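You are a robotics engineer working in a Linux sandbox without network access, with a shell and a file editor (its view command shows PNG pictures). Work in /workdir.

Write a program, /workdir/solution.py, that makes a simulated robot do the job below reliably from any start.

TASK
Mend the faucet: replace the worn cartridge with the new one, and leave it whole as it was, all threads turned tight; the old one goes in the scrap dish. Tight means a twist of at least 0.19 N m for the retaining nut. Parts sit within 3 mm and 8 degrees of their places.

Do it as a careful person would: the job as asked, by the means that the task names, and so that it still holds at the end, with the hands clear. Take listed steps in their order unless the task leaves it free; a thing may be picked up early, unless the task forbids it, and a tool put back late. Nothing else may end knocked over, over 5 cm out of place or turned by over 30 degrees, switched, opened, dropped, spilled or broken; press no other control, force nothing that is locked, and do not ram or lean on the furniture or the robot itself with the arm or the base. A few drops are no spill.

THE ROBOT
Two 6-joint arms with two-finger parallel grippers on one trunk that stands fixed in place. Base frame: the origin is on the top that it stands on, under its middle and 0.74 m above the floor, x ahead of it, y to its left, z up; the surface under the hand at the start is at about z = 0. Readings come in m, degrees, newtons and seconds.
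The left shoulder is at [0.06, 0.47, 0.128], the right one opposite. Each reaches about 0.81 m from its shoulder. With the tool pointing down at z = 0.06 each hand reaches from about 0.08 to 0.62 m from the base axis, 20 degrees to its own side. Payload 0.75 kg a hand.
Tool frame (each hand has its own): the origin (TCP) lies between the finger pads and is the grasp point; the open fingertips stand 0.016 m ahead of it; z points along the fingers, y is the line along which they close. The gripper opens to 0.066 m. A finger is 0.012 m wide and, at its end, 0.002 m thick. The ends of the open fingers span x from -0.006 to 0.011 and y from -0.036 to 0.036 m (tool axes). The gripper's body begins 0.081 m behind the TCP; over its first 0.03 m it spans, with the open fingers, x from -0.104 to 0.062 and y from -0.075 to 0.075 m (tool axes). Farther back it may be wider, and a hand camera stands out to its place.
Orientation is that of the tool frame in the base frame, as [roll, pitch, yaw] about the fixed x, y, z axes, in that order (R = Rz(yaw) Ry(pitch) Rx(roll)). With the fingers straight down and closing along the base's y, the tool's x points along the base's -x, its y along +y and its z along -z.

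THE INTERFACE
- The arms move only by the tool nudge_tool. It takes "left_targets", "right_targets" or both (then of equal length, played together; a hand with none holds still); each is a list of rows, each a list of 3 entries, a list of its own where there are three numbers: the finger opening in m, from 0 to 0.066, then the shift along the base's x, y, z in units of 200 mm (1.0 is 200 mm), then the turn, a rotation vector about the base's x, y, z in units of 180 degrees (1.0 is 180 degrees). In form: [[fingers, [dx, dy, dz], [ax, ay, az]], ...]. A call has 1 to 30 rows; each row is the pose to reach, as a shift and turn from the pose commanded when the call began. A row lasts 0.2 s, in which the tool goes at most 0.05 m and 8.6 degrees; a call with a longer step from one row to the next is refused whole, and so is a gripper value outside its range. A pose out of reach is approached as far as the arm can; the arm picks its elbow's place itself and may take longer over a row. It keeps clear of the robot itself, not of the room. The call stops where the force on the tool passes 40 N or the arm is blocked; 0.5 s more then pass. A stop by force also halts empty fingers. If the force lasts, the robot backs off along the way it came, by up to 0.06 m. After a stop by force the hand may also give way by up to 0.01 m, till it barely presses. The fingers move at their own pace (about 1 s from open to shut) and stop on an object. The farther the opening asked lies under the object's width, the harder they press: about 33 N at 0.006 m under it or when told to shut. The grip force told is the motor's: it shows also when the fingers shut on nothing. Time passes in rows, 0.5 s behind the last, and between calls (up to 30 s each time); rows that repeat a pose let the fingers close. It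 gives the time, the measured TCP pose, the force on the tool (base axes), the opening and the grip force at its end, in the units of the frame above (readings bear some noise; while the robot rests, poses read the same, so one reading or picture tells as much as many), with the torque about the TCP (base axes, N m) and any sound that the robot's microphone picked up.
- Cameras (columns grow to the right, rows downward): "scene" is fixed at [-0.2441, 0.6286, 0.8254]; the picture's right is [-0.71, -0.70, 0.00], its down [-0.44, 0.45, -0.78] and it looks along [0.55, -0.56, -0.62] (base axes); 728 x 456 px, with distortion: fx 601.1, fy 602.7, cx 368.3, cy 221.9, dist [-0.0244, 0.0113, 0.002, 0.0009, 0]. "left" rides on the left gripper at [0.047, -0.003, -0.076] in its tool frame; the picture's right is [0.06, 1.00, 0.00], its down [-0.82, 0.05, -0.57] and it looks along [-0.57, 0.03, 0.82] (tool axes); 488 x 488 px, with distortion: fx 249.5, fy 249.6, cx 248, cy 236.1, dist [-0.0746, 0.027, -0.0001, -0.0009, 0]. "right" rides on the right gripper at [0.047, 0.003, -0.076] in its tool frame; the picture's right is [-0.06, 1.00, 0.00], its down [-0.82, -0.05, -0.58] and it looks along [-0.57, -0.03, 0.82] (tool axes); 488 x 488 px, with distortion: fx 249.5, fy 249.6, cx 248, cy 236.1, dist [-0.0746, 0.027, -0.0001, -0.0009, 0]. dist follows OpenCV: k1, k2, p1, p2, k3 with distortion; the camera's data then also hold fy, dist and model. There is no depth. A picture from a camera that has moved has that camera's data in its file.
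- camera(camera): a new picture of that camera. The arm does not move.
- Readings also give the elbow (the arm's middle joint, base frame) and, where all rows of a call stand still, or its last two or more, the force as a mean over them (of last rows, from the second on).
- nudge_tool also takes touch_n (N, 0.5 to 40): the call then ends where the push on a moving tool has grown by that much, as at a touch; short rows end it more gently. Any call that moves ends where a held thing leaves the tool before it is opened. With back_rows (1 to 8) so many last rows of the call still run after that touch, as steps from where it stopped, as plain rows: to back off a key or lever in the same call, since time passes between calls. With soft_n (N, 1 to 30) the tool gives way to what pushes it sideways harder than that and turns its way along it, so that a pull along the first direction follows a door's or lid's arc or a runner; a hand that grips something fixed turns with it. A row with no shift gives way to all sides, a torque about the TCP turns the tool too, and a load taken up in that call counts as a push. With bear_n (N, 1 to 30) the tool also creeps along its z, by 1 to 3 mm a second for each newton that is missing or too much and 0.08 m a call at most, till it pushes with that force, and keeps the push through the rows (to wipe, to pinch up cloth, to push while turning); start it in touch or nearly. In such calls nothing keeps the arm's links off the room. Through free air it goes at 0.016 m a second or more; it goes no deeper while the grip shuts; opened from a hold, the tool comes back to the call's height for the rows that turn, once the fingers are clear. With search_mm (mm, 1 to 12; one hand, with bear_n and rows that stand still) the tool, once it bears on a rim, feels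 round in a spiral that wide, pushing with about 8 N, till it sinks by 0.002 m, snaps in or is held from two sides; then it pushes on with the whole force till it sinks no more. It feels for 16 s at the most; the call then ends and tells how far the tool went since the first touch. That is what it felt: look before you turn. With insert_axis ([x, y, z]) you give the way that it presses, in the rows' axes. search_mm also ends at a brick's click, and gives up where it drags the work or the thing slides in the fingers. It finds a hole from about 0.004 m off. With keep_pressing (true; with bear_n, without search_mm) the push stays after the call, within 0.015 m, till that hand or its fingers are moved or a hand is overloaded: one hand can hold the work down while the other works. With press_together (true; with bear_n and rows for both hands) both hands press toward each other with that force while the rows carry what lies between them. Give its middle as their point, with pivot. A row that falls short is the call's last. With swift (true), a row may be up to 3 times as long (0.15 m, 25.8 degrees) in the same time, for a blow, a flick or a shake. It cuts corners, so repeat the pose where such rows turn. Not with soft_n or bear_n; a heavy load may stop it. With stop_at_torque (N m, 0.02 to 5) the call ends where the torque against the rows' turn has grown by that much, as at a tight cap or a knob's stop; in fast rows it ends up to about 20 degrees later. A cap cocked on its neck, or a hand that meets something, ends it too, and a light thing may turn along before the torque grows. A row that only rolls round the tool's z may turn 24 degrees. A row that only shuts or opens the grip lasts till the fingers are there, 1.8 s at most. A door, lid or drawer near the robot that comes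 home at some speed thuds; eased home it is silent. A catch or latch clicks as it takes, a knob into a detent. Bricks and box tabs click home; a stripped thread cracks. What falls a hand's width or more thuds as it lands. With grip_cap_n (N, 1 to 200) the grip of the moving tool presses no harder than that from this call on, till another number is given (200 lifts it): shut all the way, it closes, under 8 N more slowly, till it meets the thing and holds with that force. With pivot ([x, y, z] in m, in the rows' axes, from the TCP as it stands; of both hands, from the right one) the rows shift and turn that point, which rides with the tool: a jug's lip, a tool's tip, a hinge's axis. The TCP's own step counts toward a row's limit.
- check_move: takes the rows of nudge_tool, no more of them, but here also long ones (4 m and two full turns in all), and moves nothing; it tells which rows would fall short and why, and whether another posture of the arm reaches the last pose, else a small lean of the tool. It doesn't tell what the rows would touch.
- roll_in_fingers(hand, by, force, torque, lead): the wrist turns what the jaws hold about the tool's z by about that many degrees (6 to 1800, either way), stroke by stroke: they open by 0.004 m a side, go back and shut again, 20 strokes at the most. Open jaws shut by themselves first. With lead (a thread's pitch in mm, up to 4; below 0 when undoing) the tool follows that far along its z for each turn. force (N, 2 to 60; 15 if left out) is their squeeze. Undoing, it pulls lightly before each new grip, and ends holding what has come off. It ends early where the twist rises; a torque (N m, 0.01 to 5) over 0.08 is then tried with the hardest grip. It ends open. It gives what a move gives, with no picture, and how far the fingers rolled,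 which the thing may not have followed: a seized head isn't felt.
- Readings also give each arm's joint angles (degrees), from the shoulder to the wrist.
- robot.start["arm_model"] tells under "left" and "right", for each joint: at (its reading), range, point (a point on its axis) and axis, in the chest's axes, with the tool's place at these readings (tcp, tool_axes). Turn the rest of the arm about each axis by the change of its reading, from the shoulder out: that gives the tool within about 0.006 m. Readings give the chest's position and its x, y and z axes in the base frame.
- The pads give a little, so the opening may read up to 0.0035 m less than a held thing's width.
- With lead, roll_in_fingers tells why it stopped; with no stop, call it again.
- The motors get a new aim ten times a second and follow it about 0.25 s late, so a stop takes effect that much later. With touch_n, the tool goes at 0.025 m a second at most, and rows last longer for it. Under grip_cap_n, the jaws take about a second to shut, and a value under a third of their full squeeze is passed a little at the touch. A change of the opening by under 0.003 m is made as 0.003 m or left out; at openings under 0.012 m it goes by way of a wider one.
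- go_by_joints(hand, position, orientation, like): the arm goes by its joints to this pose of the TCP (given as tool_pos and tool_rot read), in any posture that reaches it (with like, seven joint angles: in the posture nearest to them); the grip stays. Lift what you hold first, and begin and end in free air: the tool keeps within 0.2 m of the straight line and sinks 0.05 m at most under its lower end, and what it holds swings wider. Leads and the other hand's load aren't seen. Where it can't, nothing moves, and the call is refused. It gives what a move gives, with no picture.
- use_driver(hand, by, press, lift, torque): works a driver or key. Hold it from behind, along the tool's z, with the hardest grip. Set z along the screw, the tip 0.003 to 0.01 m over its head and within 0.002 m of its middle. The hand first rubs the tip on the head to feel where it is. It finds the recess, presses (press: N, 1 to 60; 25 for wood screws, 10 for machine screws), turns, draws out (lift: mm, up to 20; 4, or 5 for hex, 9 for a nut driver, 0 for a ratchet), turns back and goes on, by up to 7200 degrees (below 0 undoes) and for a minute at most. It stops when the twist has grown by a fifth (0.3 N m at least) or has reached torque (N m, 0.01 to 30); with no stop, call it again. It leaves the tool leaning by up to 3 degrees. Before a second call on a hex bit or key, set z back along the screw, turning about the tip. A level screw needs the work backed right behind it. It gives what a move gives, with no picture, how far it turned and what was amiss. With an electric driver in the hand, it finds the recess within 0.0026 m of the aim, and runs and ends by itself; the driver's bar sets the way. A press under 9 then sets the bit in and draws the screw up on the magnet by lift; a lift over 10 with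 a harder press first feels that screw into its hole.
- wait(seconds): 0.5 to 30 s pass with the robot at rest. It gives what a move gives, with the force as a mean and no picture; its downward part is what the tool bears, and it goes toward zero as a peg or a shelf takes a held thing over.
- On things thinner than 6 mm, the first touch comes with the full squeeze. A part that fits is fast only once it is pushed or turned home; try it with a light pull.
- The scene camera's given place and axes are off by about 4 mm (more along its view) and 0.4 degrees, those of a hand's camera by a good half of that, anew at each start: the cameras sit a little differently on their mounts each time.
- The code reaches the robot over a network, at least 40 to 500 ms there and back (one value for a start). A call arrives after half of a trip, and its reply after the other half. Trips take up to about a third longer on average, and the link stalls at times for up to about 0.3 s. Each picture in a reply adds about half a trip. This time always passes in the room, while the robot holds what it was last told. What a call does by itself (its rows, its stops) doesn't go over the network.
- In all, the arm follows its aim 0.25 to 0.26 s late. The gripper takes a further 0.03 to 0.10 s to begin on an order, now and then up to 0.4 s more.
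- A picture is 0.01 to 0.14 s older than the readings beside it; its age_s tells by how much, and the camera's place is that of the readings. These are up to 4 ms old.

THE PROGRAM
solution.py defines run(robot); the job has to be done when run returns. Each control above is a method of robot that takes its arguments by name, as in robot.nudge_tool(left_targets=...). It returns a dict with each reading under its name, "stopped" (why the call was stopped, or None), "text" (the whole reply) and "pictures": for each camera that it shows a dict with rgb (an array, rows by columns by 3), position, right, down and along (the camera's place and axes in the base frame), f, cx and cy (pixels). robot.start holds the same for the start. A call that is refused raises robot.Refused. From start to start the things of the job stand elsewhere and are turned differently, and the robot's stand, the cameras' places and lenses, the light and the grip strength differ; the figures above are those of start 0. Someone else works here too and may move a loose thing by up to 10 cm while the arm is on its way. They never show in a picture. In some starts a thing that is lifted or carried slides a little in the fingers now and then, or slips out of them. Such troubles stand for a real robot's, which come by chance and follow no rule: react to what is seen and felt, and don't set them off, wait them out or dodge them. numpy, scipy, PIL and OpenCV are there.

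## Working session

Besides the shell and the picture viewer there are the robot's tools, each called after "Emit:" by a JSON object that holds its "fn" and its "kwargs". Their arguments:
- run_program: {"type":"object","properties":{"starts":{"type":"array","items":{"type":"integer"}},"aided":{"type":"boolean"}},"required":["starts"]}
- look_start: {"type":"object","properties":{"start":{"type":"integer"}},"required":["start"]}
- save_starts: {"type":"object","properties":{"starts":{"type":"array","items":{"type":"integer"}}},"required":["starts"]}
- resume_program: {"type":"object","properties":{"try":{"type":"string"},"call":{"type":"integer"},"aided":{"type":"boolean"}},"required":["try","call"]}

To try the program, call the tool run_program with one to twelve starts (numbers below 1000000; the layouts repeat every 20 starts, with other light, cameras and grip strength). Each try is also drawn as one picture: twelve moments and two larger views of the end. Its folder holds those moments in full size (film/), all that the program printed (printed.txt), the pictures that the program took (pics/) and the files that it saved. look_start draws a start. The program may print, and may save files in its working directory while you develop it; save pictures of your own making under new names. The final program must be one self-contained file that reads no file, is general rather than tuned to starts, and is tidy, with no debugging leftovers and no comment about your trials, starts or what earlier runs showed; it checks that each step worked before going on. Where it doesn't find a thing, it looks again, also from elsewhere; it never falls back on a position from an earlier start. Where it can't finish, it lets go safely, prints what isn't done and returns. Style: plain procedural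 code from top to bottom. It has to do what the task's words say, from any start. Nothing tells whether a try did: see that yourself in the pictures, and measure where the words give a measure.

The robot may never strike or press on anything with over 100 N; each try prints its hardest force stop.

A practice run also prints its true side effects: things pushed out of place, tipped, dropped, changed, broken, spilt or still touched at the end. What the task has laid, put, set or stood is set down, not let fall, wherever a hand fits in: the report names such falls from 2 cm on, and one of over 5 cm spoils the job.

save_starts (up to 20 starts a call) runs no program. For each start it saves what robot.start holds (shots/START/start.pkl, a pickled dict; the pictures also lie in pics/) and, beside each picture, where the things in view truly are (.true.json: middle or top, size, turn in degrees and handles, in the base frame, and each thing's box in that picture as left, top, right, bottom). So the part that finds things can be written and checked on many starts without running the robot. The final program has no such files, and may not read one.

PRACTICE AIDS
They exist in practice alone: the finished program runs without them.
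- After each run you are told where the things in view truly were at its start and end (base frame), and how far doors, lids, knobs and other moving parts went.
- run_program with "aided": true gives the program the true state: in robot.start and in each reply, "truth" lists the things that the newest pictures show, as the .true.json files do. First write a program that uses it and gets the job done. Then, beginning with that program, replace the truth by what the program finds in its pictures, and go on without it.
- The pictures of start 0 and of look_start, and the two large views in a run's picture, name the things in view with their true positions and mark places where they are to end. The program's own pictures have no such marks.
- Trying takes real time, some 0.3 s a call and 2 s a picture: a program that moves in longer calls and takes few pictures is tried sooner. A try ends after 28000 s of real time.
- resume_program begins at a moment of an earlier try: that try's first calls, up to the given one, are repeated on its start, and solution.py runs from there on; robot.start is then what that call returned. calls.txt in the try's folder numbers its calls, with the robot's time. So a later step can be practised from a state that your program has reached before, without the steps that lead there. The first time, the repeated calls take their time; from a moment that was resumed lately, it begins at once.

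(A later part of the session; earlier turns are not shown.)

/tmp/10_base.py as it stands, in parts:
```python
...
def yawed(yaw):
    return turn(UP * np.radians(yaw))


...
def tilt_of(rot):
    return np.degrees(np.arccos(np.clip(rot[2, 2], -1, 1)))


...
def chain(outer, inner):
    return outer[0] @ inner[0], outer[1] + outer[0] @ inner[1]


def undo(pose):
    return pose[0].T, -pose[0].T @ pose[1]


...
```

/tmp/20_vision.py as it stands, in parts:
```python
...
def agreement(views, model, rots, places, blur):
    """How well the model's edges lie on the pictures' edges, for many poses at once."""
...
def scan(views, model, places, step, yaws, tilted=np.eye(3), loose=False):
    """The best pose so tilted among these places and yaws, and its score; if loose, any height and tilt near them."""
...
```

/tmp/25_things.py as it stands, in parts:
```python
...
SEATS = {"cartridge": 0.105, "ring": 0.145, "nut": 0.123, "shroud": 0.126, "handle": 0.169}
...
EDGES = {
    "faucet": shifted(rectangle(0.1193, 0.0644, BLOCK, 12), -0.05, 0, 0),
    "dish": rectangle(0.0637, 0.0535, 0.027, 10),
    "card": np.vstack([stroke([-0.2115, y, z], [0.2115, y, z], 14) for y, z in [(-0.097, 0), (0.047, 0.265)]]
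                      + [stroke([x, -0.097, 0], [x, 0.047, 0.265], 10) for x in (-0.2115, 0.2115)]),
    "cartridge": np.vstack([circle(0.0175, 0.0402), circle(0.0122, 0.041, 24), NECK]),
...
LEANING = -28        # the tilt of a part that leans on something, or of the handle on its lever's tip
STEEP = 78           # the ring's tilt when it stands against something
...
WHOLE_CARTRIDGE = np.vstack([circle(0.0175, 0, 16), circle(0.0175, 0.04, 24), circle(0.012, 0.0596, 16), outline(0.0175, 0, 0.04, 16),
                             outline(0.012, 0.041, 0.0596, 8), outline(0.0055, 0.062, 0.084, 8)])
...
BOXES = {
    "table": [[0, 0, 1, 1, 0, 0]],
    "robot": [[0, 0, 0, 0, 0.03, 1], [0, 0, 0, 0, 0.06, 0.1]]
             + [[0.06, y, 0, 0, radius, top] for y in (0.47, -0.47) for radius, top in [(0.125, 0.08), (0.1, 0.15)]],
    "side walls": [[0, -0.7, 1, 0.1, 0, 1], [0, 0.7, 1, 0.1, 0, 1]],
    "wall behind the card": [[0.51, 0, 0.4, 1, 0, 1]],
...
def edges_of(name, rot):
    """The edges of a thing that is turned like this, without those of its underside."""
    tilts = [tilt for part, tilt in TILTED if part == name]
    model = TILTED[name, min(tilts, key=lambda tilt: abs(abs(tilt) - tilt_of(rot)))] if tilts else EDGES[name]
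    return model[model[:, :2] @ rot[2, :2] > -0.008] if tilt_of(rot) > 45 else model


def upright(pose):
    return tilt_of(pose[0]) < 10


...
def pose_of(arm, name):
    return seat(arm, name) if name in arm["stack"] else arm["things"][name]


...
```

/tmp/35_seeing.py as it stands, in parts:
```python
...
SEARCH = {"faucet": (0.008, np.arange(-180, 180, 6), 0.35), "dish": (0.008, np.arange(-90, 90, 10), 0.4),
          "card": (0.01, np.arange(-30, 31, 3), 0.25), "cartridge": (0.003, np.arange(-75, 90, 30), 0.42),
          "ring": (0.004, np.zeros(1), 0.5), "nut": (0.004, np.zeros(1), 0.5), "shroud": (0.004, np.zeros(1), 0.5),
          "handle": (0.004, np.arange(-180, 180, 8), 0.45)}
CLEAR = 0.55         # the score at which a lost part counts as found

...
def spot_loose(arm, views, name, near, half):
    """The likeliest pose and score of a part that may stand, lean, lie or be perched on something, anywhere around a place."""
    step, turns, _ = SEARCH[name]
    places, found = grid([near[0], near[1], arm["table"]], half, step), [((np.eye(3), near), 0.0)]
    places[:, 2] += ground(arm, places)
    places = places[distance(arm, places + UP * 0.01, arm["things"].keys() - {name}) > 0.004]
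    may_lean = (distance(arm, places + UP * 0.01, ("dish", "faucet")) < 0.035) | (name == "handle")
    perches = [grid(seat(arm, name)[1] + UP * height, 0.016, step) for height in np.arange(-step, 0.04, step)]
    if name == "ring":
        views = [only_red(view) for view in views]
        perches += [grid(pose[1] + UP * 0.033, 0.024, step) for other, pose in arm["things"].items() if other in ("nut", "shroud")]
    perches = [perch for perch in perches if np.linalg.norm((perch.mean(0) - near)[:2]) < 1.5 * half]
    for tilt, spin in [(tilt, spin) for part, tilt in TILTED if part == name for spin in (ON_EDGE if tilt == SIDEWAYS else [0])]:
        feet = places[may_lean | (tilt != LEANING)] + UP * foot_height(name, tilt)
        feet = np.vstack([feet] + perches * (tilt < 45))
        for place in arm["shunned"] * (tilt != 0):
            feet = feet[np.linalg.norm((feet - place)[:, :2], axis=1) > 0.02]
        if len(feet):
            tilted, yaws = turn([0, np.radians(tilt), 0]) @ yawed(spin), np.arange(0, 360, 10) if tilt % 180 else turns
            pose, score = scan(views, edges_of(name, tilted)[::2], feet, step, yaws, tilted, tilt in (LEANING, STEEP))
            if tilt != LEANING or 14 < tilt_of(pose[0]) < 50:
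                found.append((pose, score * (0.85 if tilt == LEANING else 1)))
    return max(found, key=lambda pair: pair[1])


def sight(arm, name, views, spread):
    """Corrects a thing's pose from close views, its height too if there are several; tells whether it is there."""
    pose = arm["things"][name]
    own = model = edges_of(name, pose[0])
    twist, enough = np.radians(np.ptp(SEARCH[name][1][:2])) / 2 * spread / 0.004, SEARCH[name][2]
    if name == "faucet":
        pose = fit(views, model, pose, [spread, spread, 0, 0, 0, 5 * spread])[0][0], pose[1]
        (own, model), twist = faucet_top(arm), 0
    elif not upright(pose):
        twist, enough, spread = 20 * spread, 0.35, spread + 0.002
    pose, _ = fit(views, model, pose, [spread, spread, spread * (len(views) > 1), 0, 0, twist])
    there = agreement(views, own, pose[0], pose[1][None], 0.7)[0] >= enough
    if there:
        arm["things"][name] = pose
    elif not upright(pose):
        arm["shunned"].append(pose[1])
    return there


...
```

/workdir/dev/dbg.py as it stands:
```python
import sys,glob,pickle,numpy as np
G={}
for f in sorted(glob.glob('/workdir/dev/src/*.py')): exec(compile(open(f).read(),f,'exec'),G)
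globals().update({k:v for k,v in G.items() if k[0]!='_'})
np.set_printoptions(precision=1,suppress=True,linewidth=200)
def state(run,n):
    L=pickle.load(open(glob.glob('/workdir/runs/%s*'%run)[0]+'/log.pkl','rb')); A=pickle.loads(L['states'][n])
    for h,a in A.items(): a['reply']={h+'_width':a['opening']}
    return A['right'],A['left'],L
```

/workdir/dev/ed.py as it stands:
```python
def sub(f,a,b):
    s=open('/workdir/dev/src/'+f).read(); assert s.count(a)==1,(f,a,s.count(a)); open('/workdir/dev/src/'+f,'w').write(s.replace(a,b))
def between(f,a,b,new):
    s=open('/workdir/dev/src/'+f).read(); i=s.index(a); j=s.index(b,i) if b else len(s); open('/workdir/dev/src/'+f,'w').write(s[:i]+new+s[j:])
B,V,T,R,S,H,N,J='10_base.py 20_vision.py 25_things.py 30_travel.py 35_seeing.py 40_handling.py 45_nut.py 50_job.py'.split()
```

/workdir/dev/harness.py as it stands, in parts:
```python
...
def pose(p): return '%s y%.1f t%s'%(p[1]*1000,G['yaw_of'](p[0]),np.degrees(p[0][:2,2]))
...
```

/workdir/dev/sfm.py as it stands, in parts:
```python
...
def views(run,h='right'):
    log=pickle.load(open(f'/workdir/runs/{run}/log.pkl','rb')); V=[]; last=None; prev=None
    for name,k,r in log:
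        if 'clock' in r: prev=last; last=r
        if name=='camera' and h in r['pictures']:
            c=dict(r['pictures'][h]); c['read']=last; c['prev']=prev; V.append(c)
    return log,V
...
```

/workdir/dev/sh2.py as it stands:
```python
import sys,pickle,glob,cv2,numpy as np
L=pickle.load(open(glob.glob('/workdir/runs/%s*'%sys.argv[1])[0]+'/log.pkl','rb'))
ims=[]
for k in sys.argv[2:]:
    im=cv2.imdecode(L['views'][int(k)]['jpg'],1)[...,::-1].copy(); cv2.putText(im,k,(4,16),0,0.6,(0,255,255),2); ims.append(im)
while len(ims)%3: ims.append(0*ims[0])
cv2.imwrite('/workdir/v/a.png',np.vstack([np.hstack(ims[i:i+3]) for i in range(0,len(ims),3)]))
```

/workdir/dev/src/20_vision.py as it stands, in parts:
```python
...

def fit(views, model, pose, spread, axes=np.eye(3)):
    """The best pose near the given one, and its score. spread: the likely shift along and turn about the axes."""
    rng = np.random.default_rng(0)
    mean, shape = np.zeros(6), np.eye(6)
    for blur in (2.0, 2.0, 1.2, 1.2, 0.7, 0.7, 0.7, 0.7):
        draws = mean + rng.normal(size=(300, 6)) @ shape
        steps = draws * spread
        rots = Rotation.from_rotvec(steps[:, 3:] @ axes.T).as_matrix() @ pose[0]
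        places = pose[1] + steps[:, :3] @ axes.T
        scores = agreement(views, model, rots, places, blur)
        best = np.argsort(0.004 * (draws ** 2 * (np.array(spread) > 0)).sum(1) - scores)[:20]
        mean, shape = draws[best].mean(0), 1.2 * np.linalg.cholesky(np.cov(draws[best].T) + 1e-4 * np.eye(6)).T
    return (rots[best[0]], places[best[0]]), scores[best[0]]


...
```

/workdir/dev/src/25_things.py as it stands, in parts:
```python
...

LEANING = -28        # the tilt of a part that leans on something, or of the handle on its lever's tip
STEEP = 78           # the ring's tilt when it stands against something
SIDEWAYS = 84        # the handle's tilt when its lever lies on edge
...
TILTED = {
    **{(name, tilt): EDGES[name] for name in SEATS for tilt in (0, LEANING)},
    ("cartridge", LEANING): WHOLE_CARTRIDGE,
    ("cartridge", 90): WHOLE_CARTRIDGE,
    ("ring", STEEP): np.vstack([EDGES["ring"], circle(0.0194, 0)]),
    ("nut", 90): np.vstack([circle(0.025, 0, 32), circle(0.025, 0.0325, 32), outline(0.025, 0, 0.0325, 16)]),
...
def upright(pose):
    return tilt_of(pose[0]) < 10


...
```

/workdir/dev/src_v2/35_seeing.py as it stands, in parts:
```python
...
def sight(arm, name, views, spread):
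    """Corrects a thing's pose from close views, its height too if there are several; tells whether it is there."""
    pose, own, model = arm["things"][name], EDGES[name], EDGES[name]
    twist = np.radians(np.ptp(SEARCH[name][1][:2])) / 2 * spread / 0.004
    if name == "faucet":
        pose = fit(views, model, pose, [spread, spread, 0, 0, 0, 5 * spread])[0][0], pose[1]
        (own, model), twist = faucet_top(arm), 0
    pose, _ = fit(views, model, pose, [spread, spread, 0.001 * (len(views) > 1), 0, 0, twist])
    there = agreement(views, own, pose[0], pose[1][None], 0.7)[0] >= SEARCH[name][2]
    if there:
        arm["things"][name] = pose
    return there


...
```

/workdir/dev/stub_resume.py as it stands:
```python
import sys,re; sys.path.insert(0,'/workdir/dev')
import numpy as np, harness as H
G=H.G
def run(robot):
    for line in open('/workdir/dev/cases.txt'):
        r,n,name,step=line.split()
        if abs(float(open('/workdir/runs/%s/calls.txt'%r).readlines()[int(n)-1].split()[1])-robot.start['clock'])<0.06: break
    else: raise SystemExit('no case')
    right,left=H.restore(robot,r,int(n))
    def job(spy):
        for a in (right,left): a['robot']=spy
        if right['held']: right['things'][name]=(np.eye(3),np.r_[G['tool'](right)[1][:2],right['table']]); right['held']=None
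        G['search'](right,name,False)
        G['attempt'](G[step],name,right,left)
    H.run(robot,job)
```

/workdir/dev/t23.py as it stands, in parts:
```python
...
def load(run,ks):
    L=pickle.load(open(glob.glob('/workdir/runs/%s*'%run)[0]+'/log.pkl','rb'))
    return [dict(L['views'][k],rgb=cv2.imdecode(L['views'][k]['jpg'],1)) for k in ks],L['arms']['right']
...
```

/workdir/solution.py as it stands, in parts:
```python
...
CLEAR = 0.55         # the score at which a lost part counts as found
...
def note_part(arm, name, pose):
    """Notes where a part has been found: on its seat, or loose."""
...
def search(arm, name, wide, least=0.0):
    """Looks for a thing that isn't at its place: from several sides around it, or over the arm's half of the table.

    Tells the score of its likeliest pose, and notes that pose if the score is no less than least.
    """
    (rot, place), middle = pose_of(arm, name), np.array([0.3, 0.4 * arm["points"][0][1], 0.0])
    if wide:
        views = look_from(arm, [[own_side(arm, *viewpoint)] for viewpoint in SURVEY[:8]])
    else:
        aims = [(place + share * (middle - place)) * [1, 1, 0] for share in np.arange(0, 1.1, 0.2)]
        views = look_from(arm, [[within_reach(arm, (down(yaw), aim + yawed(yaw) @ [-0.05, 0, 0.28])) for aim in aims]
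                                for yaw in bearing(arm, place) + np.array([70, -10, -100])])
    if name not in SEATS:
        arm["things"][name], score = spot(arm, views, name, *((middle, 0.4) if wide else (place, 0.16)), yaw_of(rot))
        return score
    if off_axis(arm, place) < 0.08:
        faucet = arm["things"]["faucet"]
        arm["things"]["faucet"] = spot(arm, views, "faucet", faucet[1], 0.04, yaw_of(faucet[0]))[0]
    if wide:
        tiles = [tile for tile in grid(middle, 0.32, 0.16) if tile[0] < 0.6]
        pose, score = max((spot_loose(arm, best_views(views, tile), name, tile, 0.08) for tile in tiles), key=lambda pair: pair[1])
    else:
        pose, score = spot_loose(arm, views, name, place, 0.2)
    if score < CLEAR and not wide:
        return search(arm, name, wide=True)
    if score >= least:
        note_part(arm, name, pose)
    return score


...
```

```bash
cd /workdir/dev; cp -r src src_v10a; cat > e72.py <<'E'
from ed import *
sub(V,'''def fit(views, model, pose, spread''','''def showing(views, model, pose):
    """How well the whole model shows at a pose: a few strong edges don't make up for missing ones."""
    pieces = [agreement(views, piece, pose[0], pose[1][None], 0.7)[0] for piece in np.array_split(model, len(model) // 8)]
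    return np.exp(np.log(np.maximum(pieces, 0) + 0.1).mean()) - 0.1


def fit(views, model, pose, spread''')
sub(T,'''LEANING = -28        # the tilt of a part that leans on something, or of the handle on its lever's tip
''','''LEANING = -12, -28   # the tilts of a part that is cocked or leans on something, or of the handle on its lever's tip
''')
sub(T,'''    **{(name, tilt): EDGES[name] for name in SEATS for tilt in (0, LEANING)},
    ("cartridge", LEANING): WHOLE_CARTRIDGE,
    ("cartridge", 90): WHOLE_CARTRIDGE,
''','''    **{(name, tilt): EDGES[name] for name in SEATS for tilt in (0, *LEANING)},
    **{("cartridge", tilt): WHOLE_CARTRIDGE for tilt in (*LEANING, 90)},
''')
sub(T,"tilt_of(pose[0]) < 10","tilt_of(pose[0]) < 5")
sub(S,"CLEAR = 0.55 ","CLEAR = 0.47 ")
sub(S,"may_lean | (tilt != LEANING)","may_lean | (tilt not in LEANING)")
sub(S,'''            pose, score = scan(views, edges_of(name, tilted)[::2], feet, step, yaws, tilted, tilt in (LEANING, STEEP))
            if tilt != LEANING or 11 < tilt_of(pose[0]) < 50:
                found.append((pose, score * (0.85 if tilt == LEANING else 1)))
''','''            pose = scan(views, edges_of(name, tilted)[::2], feet, step, yaws, tilted, tilt in (*LEANING, STEEP))[0]
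            if tilt not in LEANING or not upright(pose) and tilt_of(pose[0]) < 50:
                found.append((pose, showing(views, edges_of(name, tilted), pose) * (0.9 if tilt in LEANING else 1)))
''')
sub(S,'''    twist, enough = np.radians(np.ptp(SEARCH[name][1][:2])) / 2 * spread / 0.004, SEARCH[name][2]
''','''    twist = np.radians(np.ptp(SEARCH[name][1][:2])) / 2 * spread / 0.004
''')
sub(S,"twist, enough, spread = 20 * spread, 0.35, spread + 0.002","twist, spread = 20 * spread, spread + 0.002")
sub(S,"there = agreement(views, own, pose[0], pose[1][None], 0.7)[0] >= enough","there = agreement(views, own, pose[0], pose[1][None], 0.7)[0] >= SEARCH[name][2] if upright(pose) else showing(views, own, pose) > 0.32")
E
PYTHONPATH=. python e72.py; cat > t36.py <<'E'
# replays the near searches of logged runs
from dbg import *
import cv2,os,re,time
from multiprocessing import Pool
cv2.setNumThreads(1)
def cases(f):
    lines=open(f).read().split('\n'); out=[]
    for i,l in enumerate(lines):
        m=re.match(r'\s*(\d+)\s+search\((cartridge|ring|nut|shroud|handle)(, False)?\) (\w+)',l)
        if m:
            for l2 in lines[i+1:i+14]:
                m2=re.match(r'\s*(\d+)\s+scan#\d+ v(\[.*?\])',l2)
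                if m2:
                    ks=eval(m2[2])
                    if len(ks)<=3 and int(m2[1])-int(m[1])<14: out.append((f.split('/')[3],int(m[1]),m[2],m[4],ks))
                    break
    return out[:4]
def one(c):
    run,n,name,hand,ks=c
    L=pickle.load(open('/workdir/runs/%s/log.pkl'%run,'rb'))
    if n not in L['states']: return
    a=pickle.loads(L['states'][n])[hand]; a.setdefault('shunned',[]); views=[]
    if name not in a['things'] and name not in a['stack']: return
    for k in ks:
        v=dict(L['views'][k]); v['rgb']=cv2.imdecode(v['jpg'],1); v['edges']={}; v['mask']=1; views.append(v)
    t0=time.time(); pose,score=spot_loose(a,views,name,pose_of(a,name)[1],0.2)
    tr=L['views'][max(ks)]['truth']
    if 'faucet body' not in tr: return
    b=tr['faucet body']; y=np.radians(b['yaw']); F=(yawed(b['yaw']),np.array([b['centre'][0]+0.05*np.cos(y),b['centre'][1]+0.05*np.sin(y),0]))
    w=chain(chain(F,undo(a['things']['faucet'])),pose)
    cc=w[1]+w[0]@{'handle':[-0.029,0,0.019]}.get(name,[0,0,BOXES[name][-1][5]/2])
    ts=[t for k,t in tr.items() if name in k]
    if not ts: return
    t=min(ts,key=lambda t:np.linalg.norm(cc-t['centre'])); d=np.linalg.norm(cc-t['centre'])
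    print(run,n,t['name'],'score %.2f d %.0f tilt %.0f true %d z %.0f  %.0fs'%(score,1000*d,tilt_of(pose[0]),t['tilt'],1000*t['centre'][2],time.time()-t0),'' if d<0.008 and abs(t['tilt']-tilt_of(pose[0]))<8 else '<<<<',flush=True)
if __name__=='__main__':
    C=sum([cases(f) for p in sys.argv[1:] for f in sorted(glob.glob('/workdir/runs/%s*/log.txt'%p))],[]); print(len(C))
    with Pool(2) as P: P.map(one,C,1)
E
python t36.py 069 068 063
```

```text
47
069_start178 167 retaining nut score 0.93 d 1 tilt 0 true 0 z 144  6s 
069_start178 82 chrome shroud score 0.87 d 0 tilt 0 true 0 z 143  7s 
069_start178 213 pressure ring score 0.57 d 4 tilt 0 true 0 z 149  5s 
069_start178 262 worn cartridge score 0.51 d 1 tilt 8 true 8 z 157  21s 
069_start179 118 chrome shroud score 1.27 d 1 tilt 0 true 0 z 17  5s 
069_start179 57 faucet handle score 0.91 d 2 tilt 0 true 0 z 190  23s 
069_start179 233 pressure ring score 0.54 d 4 tilt 0 true 0 z 149  7s 
069_start179 337 new cartridge score 0.76 d 2 tilt 24 true 25 z 161  27s 
069_start180 61 faucet handle score 0.89 d 1 tilt 12 true 14 z 193  30s 
069_start180 134 chrome shroud score 1.05 d 1 tilt 0 true 0 z 143  7s 
069_start180 416 retaining nut score 1.00 d 1 tilt 0 true 0 z 144  7s 
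069_start180 88 faucet handle score 0.93 d 1 tilt 0 true 0 z 19  24s 
069_start181 57 faucet handle score 1.02 d 2 tilt 0 true 0 z 190  22s 
069_start181 263 new cartridge score 0.76 d 0 tilt 0 true 0 z 147  21s 
069_start181 342 retaining nut score 1.09 d 1 tilt 0 true 0 z 144  6s 
069_start181 445 chrome shroud score 1.10 d 1 tilt 0 true 0 z 143  6s 
069_start182 83 chrome shroud score 0.91 d 1 tilt 0 true 0 z 143  6s 
069_start182 173 retaining nut score 1.03 d 1 tilt 0 true 0 z 144  6s 
069_start182 220 pressure ring score 0.48 d 0 tilt 0 true 0 z 149  6s 
069_start183 102 chrome shroud score 1.03 d 2 tilt 0 true 0 z 143  9s 
069_start183 57 faucet handle score 0.95 d 2 tilt 0 true 0 z 190  33s 
068_start300 0 worn cartridge score 0.55 d 1 tilt 16 true 17 z 162  27s 
063_start172 81 chrome shroud score 1.14 d 0 tilt 180 true 180 z 17  7s 
068_start300 29 worn cartridge score 0.64 d 1 tilt 0 true 0 z 42  21s 
063_start172 132 chrome shroud score 1.22 d 0 tilt 0 true 0 z 17  7s 
063_start172 282 retaining nut score 1.28 d 2 tilt 0 true 0 z 17  6s 
063_start172 223 retaining nut score 0.77 d 2 tilt 180 true 180 z 17  7s 
063_start173 134 chrome shroud score 1.26 d 1 tilt 0 true 0 z 17  5s 
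063_start173 79 chrome shroud score 0.76 d 3 tilt 180 true 180 z 17  7s 
063_start173 294 new cartridge score 0.88 d 2 tilt 0 true 0 z 42  22s 
063_start174 162 pressure ring score 1.10 d 1 tilt 0 true 0 z 4  6s 
063_start173 343 new cartridge score 0.80 d 3 tilt 90 true 90 z 17  27s 
063_start174 258 worn cartridge score 0.48 d 1 tilt 0 true 0 z 42  19s 
063_start174 208 worn cartridge score 0.52 d 9 tilt 90 true 75 z 27  25s <<<<
063_start174 388 retaining nut score 1.22 d 0 tilt 0 true 0 z 17  7s 
063_start175 296 pressure ring score 1.00 d 3 tilt 0 true 0 z 4  3s 
063_start175 168 pressure ring score 0.63 d 0 tilt 0 true 0 z 149  7s 
063_start175 465 faucet handle score 0.47 d 3 tilt 84 true 84 z 16  24s 
063_start175 477 faucet handle score 0.50 d 5 tilt 84 true 84 z 16  22s 
063_start176 155 retaining nut score 0.61 d 1 tilt 90 true 90 z 25  6s 
063_start176 143 retaining nut score 0.60 d 1 tilt 90 true 90 z 25  7s 
063_start176 215 retaining nut score 0.38 d 268 tilt 90 true 90 z 25  6s <<<<
063_start176 269 retaining nut score 0.37 d 312 tilt 27 true 90 z 25  7s <<<<
063_start177 64 faucet handle score 0.30 d 98 tilt 84 true 173 z 14  27s <<<<
063_start177 142 faucet handle score 0.96 d 3 tilt 28 true 30 z 10  27s 
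063_start177 172 faucet handle score 0.90 d 3 tilt 29 true 30 z 10  26s 
063_start177 201 faucet handle score 0.94 d 2 tilt 0 true 0 z 19  27s 
```

```bash
cd /workdir/dev; cat > e73.py <<'E'
from ed import *
sub(S,'''    if score < CLEAR and not wide:
        return search(arm, name, wide=True)
    if score >= least:
        note_part(arm, name, pose)
    return score
''','''    if score >= least:
        note_part(arm, name, pose)
    return score if wide or score >= CLEAR else max(score, search(arm, name, wide=True, least=score))
''')
sub(S,'''    there = agreement(views, own, pose[0], pose[1][None], 0.7)[0] >= SEARCH[name][2] if upright(pose) else showing(views, own, pose) > 0.32
''','''    there = agreement(views, own, pose[0], pose[1][None], 0.7)[0] > SEARCH[name][2] if upright(pose) else showing(views, own, pose) > 0.32
''')
E
PYTHONPATH=. python e73.py; awk 'length>140' src/*.py; echo "069_start178 262 cartridge scrap" > cases.txt; cp stub_resume.py ../solution.py; sed -n 258,264p ../runs/069_start178/calls.txt
```

```text
258 455.9 s nudge_tool
259 457.7 s nudge_tool
260 458.5 s nudge_tool
261 460.5 s nudge_tool
262 462.0 s nudge_tool
263 462.1 s camera
264 463.2 s nudge_tool
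```

Emit:
{"fn": "resume_program", "kwargs": {"try": "069_start178", "call": 262, "aided": true}}

```text
start 178: the program ran to its end; ended at 601 s after 60 calls; force stops 0; side effects: none; picture: runs/070_start178/film.png
truly, at the start (base frame, m): faucet body middle [0.148, -0.045, 0.065], turned -86.0 degrees; new cartridge middle [0.222, 0.175, 0.042], turned -91.0 degrees; chrome shroud middle [0.152, -0.095, 0.143], turned -86.0 degrees; faucet handle middle [0.15, -0.066, 0.189], turned -86.0 degrees; worn cartridge middle [0.152, -0.095, 0.147], turned -86.0 degrees; scrap dish top [0.224, -0.36, 0.004], turned -90.0 degrees; scrap dish middle [0.224, -0.36, 0.014], turned -90.0 degrees
truly, at the end (base frame, m): faucet body middle [0.148, -0.045, 0.065], turned -86.0 degrees; new cartridge middle [0.222, 0.175, 0.042], turned -91.0 degrees; chrome shroud middle [0.143, -0.234, 0.017], turned 136.0 degrees; retaining nut middle [0.287, -0.196, 0.017], turned 44.0 degrees; faucet handle middle [0.371, -0.371, 0.019], turned -162.0 degrees; worn cartridge middle [0.227, -0.359, 0.046], turned -146.0 degrees; scrap dish top [0.224, -0.36, 0.004], turned -90.0 degrees; scrap dish middle [0.224, -0.36, 0.014], turned -90.0 degrees; faucet leaflet middle [0.448, -0.064, 0.133], turned -90.0 degrees
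calls 322 real 159 s
```

```bash
cd /workdir/dev; cp -r src src_v10; cat > stub_perch.py <<'E'
import sys,zlib; sys.path.insert(0,'/workdir/dev')
import numpy as np, harness as H
G=H.G
def _cg(arm,view,f=G['check_grip']):
    f(arm,view)
    if H.S['phase'][-1:]==['mount']: H.S['phase'][-1]='descent'; H.S['way']=0
G['check_grip']=_cg
def run(robot):
    rng=np.random.default_rng(zlib.crc32(np.ascontiguousarray(robot.start['pictures']['scene']['rgb']).tobytes()))
    seq=[('handle','park',0.005,0.04),('shroud','park',0.005,0.04),('nut','park',0.005,0.04),('ring','park',0.005,0.04),('cartridge','lift_clear',0.035,0.046)]+[(n,'descent',0.015,0.045) for n in ('cartridge','ring','nut','shroud')]+[('handle','descent',0.005,0.03)]
    H.FAULTS[:]=[(seq[i][0],round(rng.uniform(*seq[i][2:]),3),seq[i][1]) for i in sorted(rng.choice(len(seq),4,replace=False))]
    print(H.FAULTS); H.run(robot); print('left over',H.FAULTS)
E
cp stub_perch.py ../solution.py
```

```text
(no output)
```

Emit:
{"fn": "run_program", "kwargs": {"starts": [184,185,186,187,188,189], "aided": true}}

```text
start 184: the program ran to its end; ended at 1703 s after 839 calls; force stops 0; side effects: none; picture: runs/071_start184/film.png
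truly, at the start (base frame, m): faucet body middle [0.224, 0.029, 0.065], turned -162.0 degrees; new cartridge middle [0.253, 0.204, 0.042], turned -69.0 degrees; chrome shroud middle [0.177, 0.014, 0.143], turned -162.0 degrees; faucet handle middle [0.204, 0.022, 0.189], turned -162.0 degrees; worn cartridge middle [0.177, 0.014, 0.147], turned -162.0 degrees; scrap dish top [0.282, -0.329, 0.004], turned -91.0 degrees; faucet leaflet middle [0.515, -0.004, 0.133], turned -88.0 degrees; scrap dish middle [0.282, -0.329, 0.014], turned -91.0 degrees
truly, at the end (base frame, m): faucet body middle [0.224, 0.029, 0.065], turned -162.0 degrees; new cartridge middle [0.177, 0.014, 0.147], turned -162.0 degrees; pressure ring middle [0.176, 0.014, 0.149], turned 29.0 degrees; chrome shroud middle [0.177, 0.013, 0.143], turned -161.0 degrees; faucet handle middle [0.204, 0.023, 0.189], turned -162.0 degrees; worn cartridge middle [0.285, -0.33, 0.046], turned -147.0 degrees; scrap dish top [0.282, -0.329, 0.004], turned -91.0 degrees; scrap dish middle [0.282, -0.329, 0.014], turned -91.0 degrees
[('handle', 0.011, 'park'), ('nut', 0.018, 'park'), ('ring', 0.018, 'park'), ('handle', 0.028, 'descent')]
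Mishap: the handle slipped in the fingers.
Mishap: there is no room to take the handle.
Mishap: the nut slipped in the fingers.
Mishap: the ring slipped in the fingers.
Mishap: the right arm was stopped (injected slip of the handle).
The faucet is mended.
calls 839 real 1850 s
left over []

start 185: the program ran to its end; ended at 1037 s after 566 calls; force stops 0; side effects: none; picture: runs/071_start185/film.png
truly, at the start (base frame, m): faucet body middle [0.2, -0.072, 0.065], turned -69.0 degrees; new cartridge middle [0.281, 0.153, 0.042], turned -69.0 degrees; chrome shroud middle [0.219, -0.118, 0.143], turned -69.0 degrees; faucet handle middle [0.208, -0.091, 0.189], turned -69.0 degrees; worn cartridge middle [0.219, -0.118, 0.147], turned -69.0 degrees; scrap dish top [0.259, -0.388, 0.004], turned -70.0 degrees; scrap dish middle [0.259, -0.388, 0.014], turned -70.0 degrees; faucet leaflet middle [0.49, -0.059, 0.133], turned -95.0 degrees
truly, at the end (base frame, m): faucet body middle [0.2, -0.072, 0.065], turned -69.0 degrees; new cartridge middle [0.219, -0.119, 0.147], turned -68.0 degrees; pressure ring middle [0.219, -0.119, 0.149], turned -70.0 degrees; chrome shroud middle [0.219, -0.119, 0.143], turned -59.0 degrees; faucet handle middle [0.208, -0.091, 0.189], turned -68.0 degrees; worn cartridge middle [0.275, -0.384, 0.046], turned -158.0 degrees; scrap dish top [0.259, -0.388, 0.004], turned -70.0 degrees; scrap dish middle [0.259, -0.388, 0.014], turned -70.0 degrees
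[('shroud', 0.01, 'park'), ('cartridge', 0.04, 'lift_clear'), ('shroud', 0.027, 'descent'), ('handle', 0.005, 'descent')]
Mishap: the shroud slipped in the fingers.
Mishap: the cartridge slipped in the fingers.
Mishap: the shroud slipped in the fingers.
The faucet is mended.
calls 566 real 1161 s
left over [('handle', 0.005, 'descent')]

start 186: the program ran to its end; ended at 437 s after 231 calls; force stops 1, the hardest at 44 N; side effects: none; picture: runs/071_start186/film.png
truly, at the start (base frame, m): faucet body middle [0.164, -0.033, 0.065], turned -105.0 degrees; new cartridge middle [0.307, 0.22, 0.042], turned -75.0 degrees; chrome shroud middle [0.151, -0.081, 0.143], turned -105.0 degrees; faucet handle middle [0.158, -0.053, 0.189], turned -105.0 degrees; worn cartridge middle [0.151, -0.081, 0.147], turned -105.0 degrees; scrap dish top [0.312, -0.345, 0.004], turned -109.0 degrees; scrap dish middle [0.312, -0.345, 0.014], turned -109.0 degrees
truly, at the end (base frame, m): faucet body middle [0.164, -0.033, 0.065], turned -105.0 degrees; new cartridge middle [0.307, 0.22, 0.042], turned -75.0 degrees; chrome shroud middle [0.163, -0.084, 0.166], turned -62.0 degrees; retaining nut middle [0.151, -0.081, 0.14], turned -103.0 degrees; faucet handle middle [0.283, -0.163, 0.019], turned 177.0 degrees; worn cartridge middle [0.151, -0.081, 0.147], turned -104.0 degrees; scrap dish top [0.312, -0.345, 0.004], turned -109.0 degrees; scrap dish middle [0.312, -0.345, 0.014], turned -109.0 degrees
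[('shroud', 0.038, 'park'), ('ring', 0.012, 'park'), ('cartridge', 0.034, 'descent'), ('shroud', 0.033, 'descent')]
Mishap: the shroud slipped in the fingers.
Mishap: the right arm was stopped (stopped in row 7 (right hand): the force on the tool passed its limit at 44 N (the readings are from after the stop); the commanded pose is now the measured one).
Mishap: the right arm was stopped (it falls short).
Mishap: the right arm was stopped (it falls short).
Mishap: something is in the right hand's way.
Mishap: the right arm was stopped (it falls short).
Mishap: the right arm was stopped (it falls short).
Stopped, because the tries with the shroud keep failing. Not done: take the shroud off, take the nut off, take the ring off, put the worn cartridge in the dish, put the cartridge on, put the ring on, put the nut on, put the shroud on, put the handle on.
calls 231 real 541 s
left over [('ring', 0.012, 'park'), ('cartridge', 0.034, 'descent'), ('shroud', 0.033, 'descent')]

start 187: the program ran to its end; ended at 1105 s after 583 calls; force stops 0; side effects: none; picture: runs/071_start187/film.png
truly, at the start (base frame, m): faucet body middle [0.203, 0.03, 0.065], turned -72.0 degrees; new cartridge middle [0.238, 0.203, 0.042], turned -81.0 degrees; chrome shroud middle [0.218, -0.018, 0.143], turned -72.0 degrees; faucet handle middle [0.209, 0.009, 0.189], turned -72.0 degrees; worn cartridge middle [0.218, -0.018, 0.147], turned -72.0 degrees; scrap dish top [0.283, -0.336, 0.004], turned -87.0 degrees; faucet leaflet middle [0.505, -0.026, 0.133], turned -86.0 degrees; scrap dish middle [0.283, -0.336, 0.014], turned -87.0 degrees
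truly, at the end (base frame, m): faucet body middle [0.203, 0.029, 0.065], turned -72.0 degrees; new cartridge middle [0.219, -0.019, 0.147], turned -72.0 degrees; chrome shroud middle [0.218, -0.018, 0.143], turned -72.0 degrees; retaining nut middle [0.218, -0.018, 0.14], turned -41.0 degrees; faucet handle middle [0.209, 0.009, 0.189], turned -71.0 degrees; worn cartridge middle [0.286, -0.337, 0.046], turned -149.0 degrees; scrap dish top [0.283, -0.336, 0.004], turned -87.0 degrees; scrap dish middle [0.283, -0.336, 0.014], turned -87.0 degrees
[('nut', 0.036, 'park'), ('ring', 0.011, 'park'), ('ring', 0.024, 'descent'), ('nut', 0.043, 'descent')]
Mishap: the nut slipped in the fingers.
Mishap: the ring slipped in the fingers.
Mishap: the ring slipped in the fingers.
Mishap: the nut slipped in the fingers.
The faucet is mended.
calls 583 real 1091 s
left over []

start 188: the program ran to its end; ended at 851 s after 508 calls; force stops 0; side effects: none; picture: runs/071_start188/film.png
truly, at the start (base frame, m): faucet body middle [0.205, -0.01, 0.065], turned -115.0 degrees; new cartridge middle [0.262, 0.234, 0.042], turned -96.0 degrees; chrome shroud middle [0.184, -0.056, 0.143], turned -115.0 degrees; faucet handle middle [0.196, -0.03, 0.189], turned -115.0 degrees; worn cartridge middle [0.184, -0.056, 0.147], turned -115.0 degrees; scrap dish top [0.3, -0.323, 0.004], turned -123.0 degrees; scrap dish middle [0.3, -0.323, 0.014], turned -123.0 degrees; faucet leaflet middle [0.483, 0.0, 0.133], turned -80.0 degrees
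truly, at the end (base frame, m): faucet body middle [0.205, -0.01, 0.065], turned -115.0 degrees; new cartridge middle [0.184, -0.055, 0.147], turned -116.0 degrees; chrome shroud middle [0.183, -0.056, 0.143], turned -116.0 degrees; retaining nut middle [0.184, -0.055, 0.14], turned -74.0 degrees; faucet handle middle [0.197, -0.03, 0.189], turned -116.0 degrees; worn cartridge middle [0.3, -0.325, 0.046], turned -149.0 degrees; scrap dish top [0.3, -0.323, 0.004], turned -123.0 degrees; scrap dish middle [0.3, -0.323, 0.014], turned -123.0 degrees
[('nut', 0.031, 'park'), ('cartridge', 0.04, 'lift_clear'), ('nut', 0.045, 'descent'), ('handle', 0.01, 'descent')]
Mishap: the nut slipped in the fingers.
Mishap: the cartridge slipped in the fingers.
Mishap: the nut slipped in the fingers.
The faucet is mended.
calls 508 real 887 s
left over [('handle', 0.01, 'descent')]

start 189: the program ran to its end; ended at 894 s after 520 calls; force stops 0; side effects: none; picture: runs/071_start189/film.png
truly, at the start (base frame, m): faucet body middle [0.175, -0.061, 0.065], turned -108.0 degrees; new cartridge middle [0.208, 0.238, 0.042], turned -62.0 degrees; chrome shroud middle [0.16, -0.109, 0.143], turned -108.0 degrees; faucet handle middle [0.169, -0.081, 0.189], turned -108.0 degrees; worn cartridge middle [0.16, -0.109, 0.147], turned -108.0 degrees; scrap dish top [0.242, -0.327, 0.004], turned -64.0 degrees; scrap dish middle [0.242, -0.327, 0.014], turned -64.0 degrees; faucet leaflet middle [0.437, -0.009, 0.133], turned -90.0 degrees
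truly, at the end (base frame, m): faucet body middle [0.175, -0.061, 0.065], turned -108.0 degrees; new cartridge middle [0.16, -0.109, 0.147], turned -108.0 degrees; chrome shroud middle [0.161, -0.108, 0.143], turned -145.0 degrees; faucet handle middle [0.17, -0.082, 0.189], turned -109.0 degrees; worn cartridge middle [0.247, -0.327, 0.046], turned -142.0 degrees; scrap dish top [0.242, -0.327, 0.004], turned -64.0 degrees; scrap dish middle [0.242, -0.327, 0.014], turned -64.0 degrees
[('shroud', 0.025, 'park'), ('cartridge', 0.035, 'lift_clear'), ('cartridge', 0.044, 'descent'), ('nut', 0.018, 'descent')]
Mishap: the shroud slipped in the fingers.
Mishap: the cartridge slipped in the fingers.
The faucet is mended.
calls 520 real 1003 s
left over [('cartridge', 0.044, 'descent'), ('nut', 0.018, 'descent')]
```

```bash
cd /workdir; cat dev/src/*.py > solution.py; awk '/shroud slipped/{f=1} f' runs/071_start186/log.txt | cut -c1-180 | head -70; tail -8 runs/071_start186/log.txt
```

```text
  77  !! Mishap: the shroud slipped in the fingers.
  77  free_hand() right
  79   fingers(0.066) -> 0.0661 [ 161.8 -180.5  243.3] y-72.4 t[-1.5 -2.4] F[2.  0.4 3.5] Mz 0.02 w 66.1
  80  search(shroud) right
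  83   travel([ 200.7 -213.   280. ] y-39.5 t[0. 0.]) ->  [ 201.6 -212.8  278.1] y-39.7 t[ 0.5 -0.4] F[1.8 6.9 4.9] Mz -0.08 w 66.1
  85   travel([ 192.7 -227.5  280. ] y-119.5 t[0. 0.]) ->  [ 192.5 -228.3  278.8] y-119.5 t[-0.7  0.3] F[2.5 5.9 4.3] Mz 0.11 w 66.1
  87   travel([ 118.5 -156.7  280. ] y150.5 t[0. 0.]) ->  [ 118.7 -155.7  279.2] y150.8 t[0.  1.4] F[-0.6 -6.6 -4.2] Mz 0.13 w 66.1
  88     scan#34 v[30, 31, 32] 40 0.34 [157.1 -98.7 143.5] y0.0 t[0. 0.] 0.4s
  88     scan#35 v[30, 31, 32] 40 1.09 [154.7 -83.7 154.8] y59.8 t[  4.4 -30.3] 1.9s
  88     scan#36 v[30, 31, 32] 40 1.11 [154.6 -82.7 155.8] y93.7 t[  4.7 -32.5] 1.7s
  88     scan#37 v[30, 31, 32] 35 0.53 [ 298.9 -140.1   31.2] y-2.1 t[57.3 -2.1] 4.7s
  88     scan#38 v[30, 31, 32] 40 0.27 [ 189.8 -148.6   65.7] y180.0 t[0. 0.] 0.4s
  88  fetch(shroud) right
  88   pick(shroud) right
  90    travel([152.9 -95.4 227.8] y163.7 t[28.9 29.6]) ->  [152.9 -95.3 227.4] y163.6 t[28.8 29.8] F[ 1.6 -0.3  3.8] Mz -0.02 w 66.1
  91      fit#39 v[33] 80 1.13 [154.  -83.  155.8] y96.3 t[  6.2 -32.2] d [-0.6 -0.3  0. ] 2.6
  91      SIGHT shroud  1 True 1.13
  93        T chrome shroud [0.153, -0.094, 0.168] -104.0 36 [0.132, 0.204]
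  93        STOP stopped in row 7 (right hand): the force on the tool passed its limit at 44 N (the readings are from after the stop); the commanded pose is now the measured one
  93  !! Mishap: the right arm was stopped (stopped in row 7 (right hand): the force on the tool passed its limit at 44 N (the readings are from after the stop); the commanded pose
  93  free_hand() right
  95   fingers(0.066) -> 0.0657 [155.9 -90.2 207.2] y165.1 t[28.8 33.6] F[ 1.  -0.9  0.3] Mz 0.14 w 65.7
  96  search(shroud) right
  99   travel([ 195.6 -110.7  280. ] y-33.6 t[0. 0.]) ->  [ 194.8 -111.   277.8] y-33.5 t[ 0.9 -1. ] F[-3.8 -8.8 -5.5] Mz -0.11 w 66.1
 101   travel([ 134.  -128.8  280. ] y-113.6 t[0. 0.]) ->  [ 134.4 -128.8  277.7] y-113.4 t[-0.1 -0.9] F[2.4 8.9 4.2] Mz 0.10 w 66.1
 103   travel([108.2 -62.9 280. ] y156.4 t[0. 0.]) ->  [107.2 -63.6 279.8] y156.6 t[-0.7  0. ] F[ -0.6 -10.3  -6.8] Mz 0.10 w 66.1
 104     scan#40 v[35, 36, 37] 47 0.63 [155.1 -80.1   1.2] y-104.2 t[0. 0.] 0.4s
 104     scan#41 v[35, 36, 37] 40 0.50 [158.  -99.9 147.2] y0.0 t[0. 0.] 0.2s
 104     scan#42 v[35, 36, 37] 40 1.34 [153.8 -83.4 156.5] y107.3 t[  7.8 -32.2] 1.4s
 104     scan#43 v[35, 36, 37] 40 1.35 [153.8 -83.4 156.5] y125.0 t[  7.8 -32.3] 1.6s
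 104     scan#44 v[35, 36, 37] 35 0.40 [233.5  85.5  31.2] y-108.9 t[-18.6 -54.2] 4.1s
 104     scan#45 v[35, 36, 37] 40 0.25 [85.9 25.8 35.2] y180.0 t[0. 0.] 0.2s
 104  fetch(shroud) right
 104   pick(shroud) right
 106    travel([153.4 -95.9 228.5] y162.9 t[26.1 28.4]) ->  [153.5 -93.8 229.3] y163.4 t[25.6 28.5] F[0.5 0.3 3.9] Mz 0.03 w 66.1
 107      fit#46 v[38] 80 1.24 [153.6 -83.5 156.5] y122.8 t[  6.6 -32.5] d [-0.2 -0.1  0. ] -2.2
 107      SIGHT shroud  1 True 1.24
 109        T chrome shroud [0.151, -0.094, 0.167] -113.0 36 [0.132, 0.203]
 109  !! Mishap: the right arm was stopped (it falls short).
 109  free_hand() right
 111   fingers(0.066) -> 0.0661 [152.9 -93.3 207.2] y159.8 t[28.4 29.6] F[ 0.9 -1.3 -3.8] Mz 0.05 w 66.1
 112  search(shroud) right
 115   travel([ 280. -380.  270.] y150.0 t[-8.6  5. ]) ->  [ 279.6 -383.4  268.4] y149.9 t[-9.2  4. ] F[ 0.6  0.4 -3.4] Mz -0.15 w 66.1
 117   travel([ 260. -270.  270.] y-160.0 t[0. 0.]) ->  [ 259.4 -268.8  270.3] y-160.1 t[-0.1 -0.6] F[-3.  -3.8 -3.5] Mz -0.10 w 66.1
 119   travel([ 300. -180.  270.] y180.0 t[0. 0.]) ->  [ 298.5 -179.5  271. ] y-179.7 t[-0.1 -0.3] F[-4.5 -6.7 -5.4] Mz 0.11 w 66.1
 122   travel([270. -60. 260.] y-170.0 t[9.8 1.7]) ->  [270.2 -60.1 257.7] y-169.9 t[9.6 1.7] F[1.6 1.8 4.3] Mz 0.07 w 66.1
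 124   travel([180. -60. 260.] y-120.0 t[-5.  -8.6]) ->  [180.  -58.9 259.9] y-120.3 t[-4.2 -7.3] F[ -3.5 -11.8  -6.3] Mz -0.13 w 66.1
 126   travel([ 190. -140.  260.] y-90.0 t[0.  9.9]) ->  [ 190.9 -138.9  260.8] y-90.3 t[0.4 9.3] F[2.4 8.1 4. ] Mz -0.14 w 66.1
 128   travel([ 300. -100.  260.] y-40.0 t[ 7.6 -6.4]) ->  [299.1 -99.9 261.9] y-40.1 t[ 8.  -6.3] F[-6.3 -9.3 -6.8] Mz -0.06 w 66.1
 131   travel([ 340. -270.  250.] y-80.0 t[  2.6 -14.6]) ->  [ 340.3 -270.2  249.9] y-79.9 t[  2.6 -15.1] F[8.1 6.4 3.8] Mz 0.09 w 66.1
 132     scan#47 v[40, 41, 42, 43, 44, 45, 46, 47] 47 0.34 [154.7 -79.6   1.2] y-104.8 t[0. 0.] 1.7s
 132     scan#48 v[40, 47, 46] 40 0.00 [-100.  -588.     1.2] y0.0 t[0. 0.] 0.2s
 132     scan#49 v[40, 47, 46] 35 0.05 [   4.4 -591.3   31.2] y-8.1 t[56.7 -8.1] 0.7s
 132     scan#50 v[40, 47, 46] 40 0.00 [-100.  -588.    35.2] y180.0 t[0. 0.] 0.3s
 132     scan#51 v[46, 47, 40] 40 0.13 [  40.1 -280.5    1.2] y0.0 t[0. 0.] 0.1s
 132     scan#52 v[46, 47, 40] 35 0.25 [  46.6 -295.9   31.2] y33.3 t[47.9 31.4] 1.2s
 132     scan#53 v[46, 47, 40] 40 0.14 [  32.9 -280.4   35.2] y180.0 t[0. 0.] 0.2s
 132     scan#54 v[46, 47, 45] 40 0.13 [  14.8 -200.2    1.2] y0.0 t[0. 0.] 0.2s
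 132     scan#55 v[46, 47, 45] 40 0.21 [  43.8 -129.1    9.5] y-143.9 t[12.1 13. ] 0.3s
 132     scan#56 v[46, 47, 45] 40 0.20 [  43.1 -110.8   16. ] y121.5 t[ 17.5 -18.7] 0.2s
 132     scan#57 v[46, 47, 45] 35 0.33 [  44.1 -187.9   31.2] y-170.7 t[-56.5  -9.2] 1.9s
 132     scan#58 v[46, 47, 45] 40 0.15 [  15.2 -199.7   35.2] y180.0 t[0. 0.] 0.2s
 132     scan#59 v[45, 46, 44] 40 0.21 [ 50.8 -40.    1.2] y0.0 t[0. 0.] 0.2s
 132     scan#60 v[45, 46, 44] 40 0.29 [ 51.7 -69.4   9.5] y-159.0 t[20.4  1.1] 0.1s
 132     scan#61 v[45, 46, 44] 40 0.29 [ 61.7 -81.7  15.6] y-91.2 t[-4.3 33.5] 0.2s
 132     scan#62 v[45, 46, 44] 35 0.38 [ 29.  -60.   31.2] y-179.4 t[-57.3  -0.6] 0.6s
 132     scan#63 v[45, 46, 44] 40 0.25 [ 50.7 -40.2  35.2] y180.0 t[0. 0.] 0.1s
 132     scan#64 v[45, 46, 44] 40 0.20 [-35.9 145.1   1.2] y0.0 t[0. 0.] 0.1s
 132     scan#65 v[45, 46, 44] 35 0.32 [-29.2 137.4  31.2] y130.7 t[-37.4  43.4] 0.9s
 132     scan#66 v[45, 46, 44] 40 0.19 [-27.7  80.8  35.2] y180.0 t[0. 0.] 0.1s
 231    F new cartridge [0.307, 0.22, 0.042] -75.0 0 [0.0, 0.084]
 231    F chrome shroud [0.163, -0.084, 0.166] -62.0 35 [0.128, 0.204]
 231    F faucet handle [0.283, -0.163, 0.019] 177.0 0 [0.0, 0.039]
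 231    F worn cartridge [0.151, -0.081, 0.147] -104.0 0 [0.105, 0.189]
 231    F scrap dish [0.312, -0.345, 0.014] -109.0 0 [0.0, 0.028]
 231    F faucet leaflet [0.552, -0.025, 0.133] -87.0 0 [0.0, 0.265]
 231    F retaining nut [0.151, -0.081, 0.14] -103.0 0 [0.123, 0.156]
 231    F pressure ring [0.151, -0.081, 0.149] -105.0 0 [0.145, 0.153]
```

```bash
cd /workdir/dev; python sh2.py 071_start186 30 31 32 33 34 39; grep -E "!!|travel|SIGHT|settle" ../runs/071_start186/log.txt | tail -42 | grep -B3 "!!" | cut -c1-150
```

```text
 131   travel([ 340. -270.  250.] y-80.0 t[  2.6 -14.6]) ->  [ 340.3 -270.2  249.9] y-79.9 t[  2.6 -15.1] F[8.1 6.4 3.8] Mz 0.09 w 66.1
 134    travel([150.2 -97.1 227.3] y170.0 t[33.  32.6]) ->  [151.5 -99.2 231.5] y169.4 t[32.6 33. ] F[0.5 4.  3.3] Mz -0.04 w 66.1
 135      SIGHT shroud  1 True 1.38
 137  !! Mishap: the right arm was stopped (it falls short).
--
 174    travel([159.8 -90.9 231.8] y-101.3 t[-8.  47.5]) ->  [160.6 -91.4 233.7] y-100.1 t[-7.8 47.3] F[-0.3  0.1  4. ] Mz 0.04 w 66.1
 175      SIGHT shroud  1 True 1.04
 178      SIGHT shroud  2 True 0.67
 178  !! Mishap: something is in the right hand's way.
--
 188   travel([108.  -61.2 280. ] y156.4 t[0. 0.]) ->  [107.8 -62.1 279.6] y156.8 t[-0.4  0.4] F[-0.9 -9.4 -6.4] Mz 0.14 w 66.1
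 191    travel([167.3 -89.6 226.2] y-134.0 t[-11.6  40.4]) ->  [166.7 -90.5 226.9] y-133.5 t[-11.8  40.1] F[0.4 0.2 3.5] Mz -0.02 w 66.1
 192      SIGHT shroud  1 True 1.36
 194  !! Mishap: the right arm was stopped (it falls short).
--
 216   travel([ 340. -270.  250.] y-80.0 t[  2.6 -14.6]) ->  [ 340.6 -269.5  249.8] y-80.0 t[  2.5 -14.9] F[7.2 4.9 4.1] Mz 0.08 w 66.1
 219    travel([167.7 -87.5 225.4] y-135.1 t[-12.4  35.9]) ->  [167.2 -87.1 228.2] y-134.7 t[-12.6  35.8] F[ 0.8 -0.2  3.9] Mz -0.02 w 66.1
 220      SIGHT shroud  1 True 1.26
 222  !! Mishap: the right arm was stopped (it falls short).
 222  !! Stopped, because the tries with the shroud keep failing. Not done: take the shroud off, take the nut off, take the ring off, put the worn car
```

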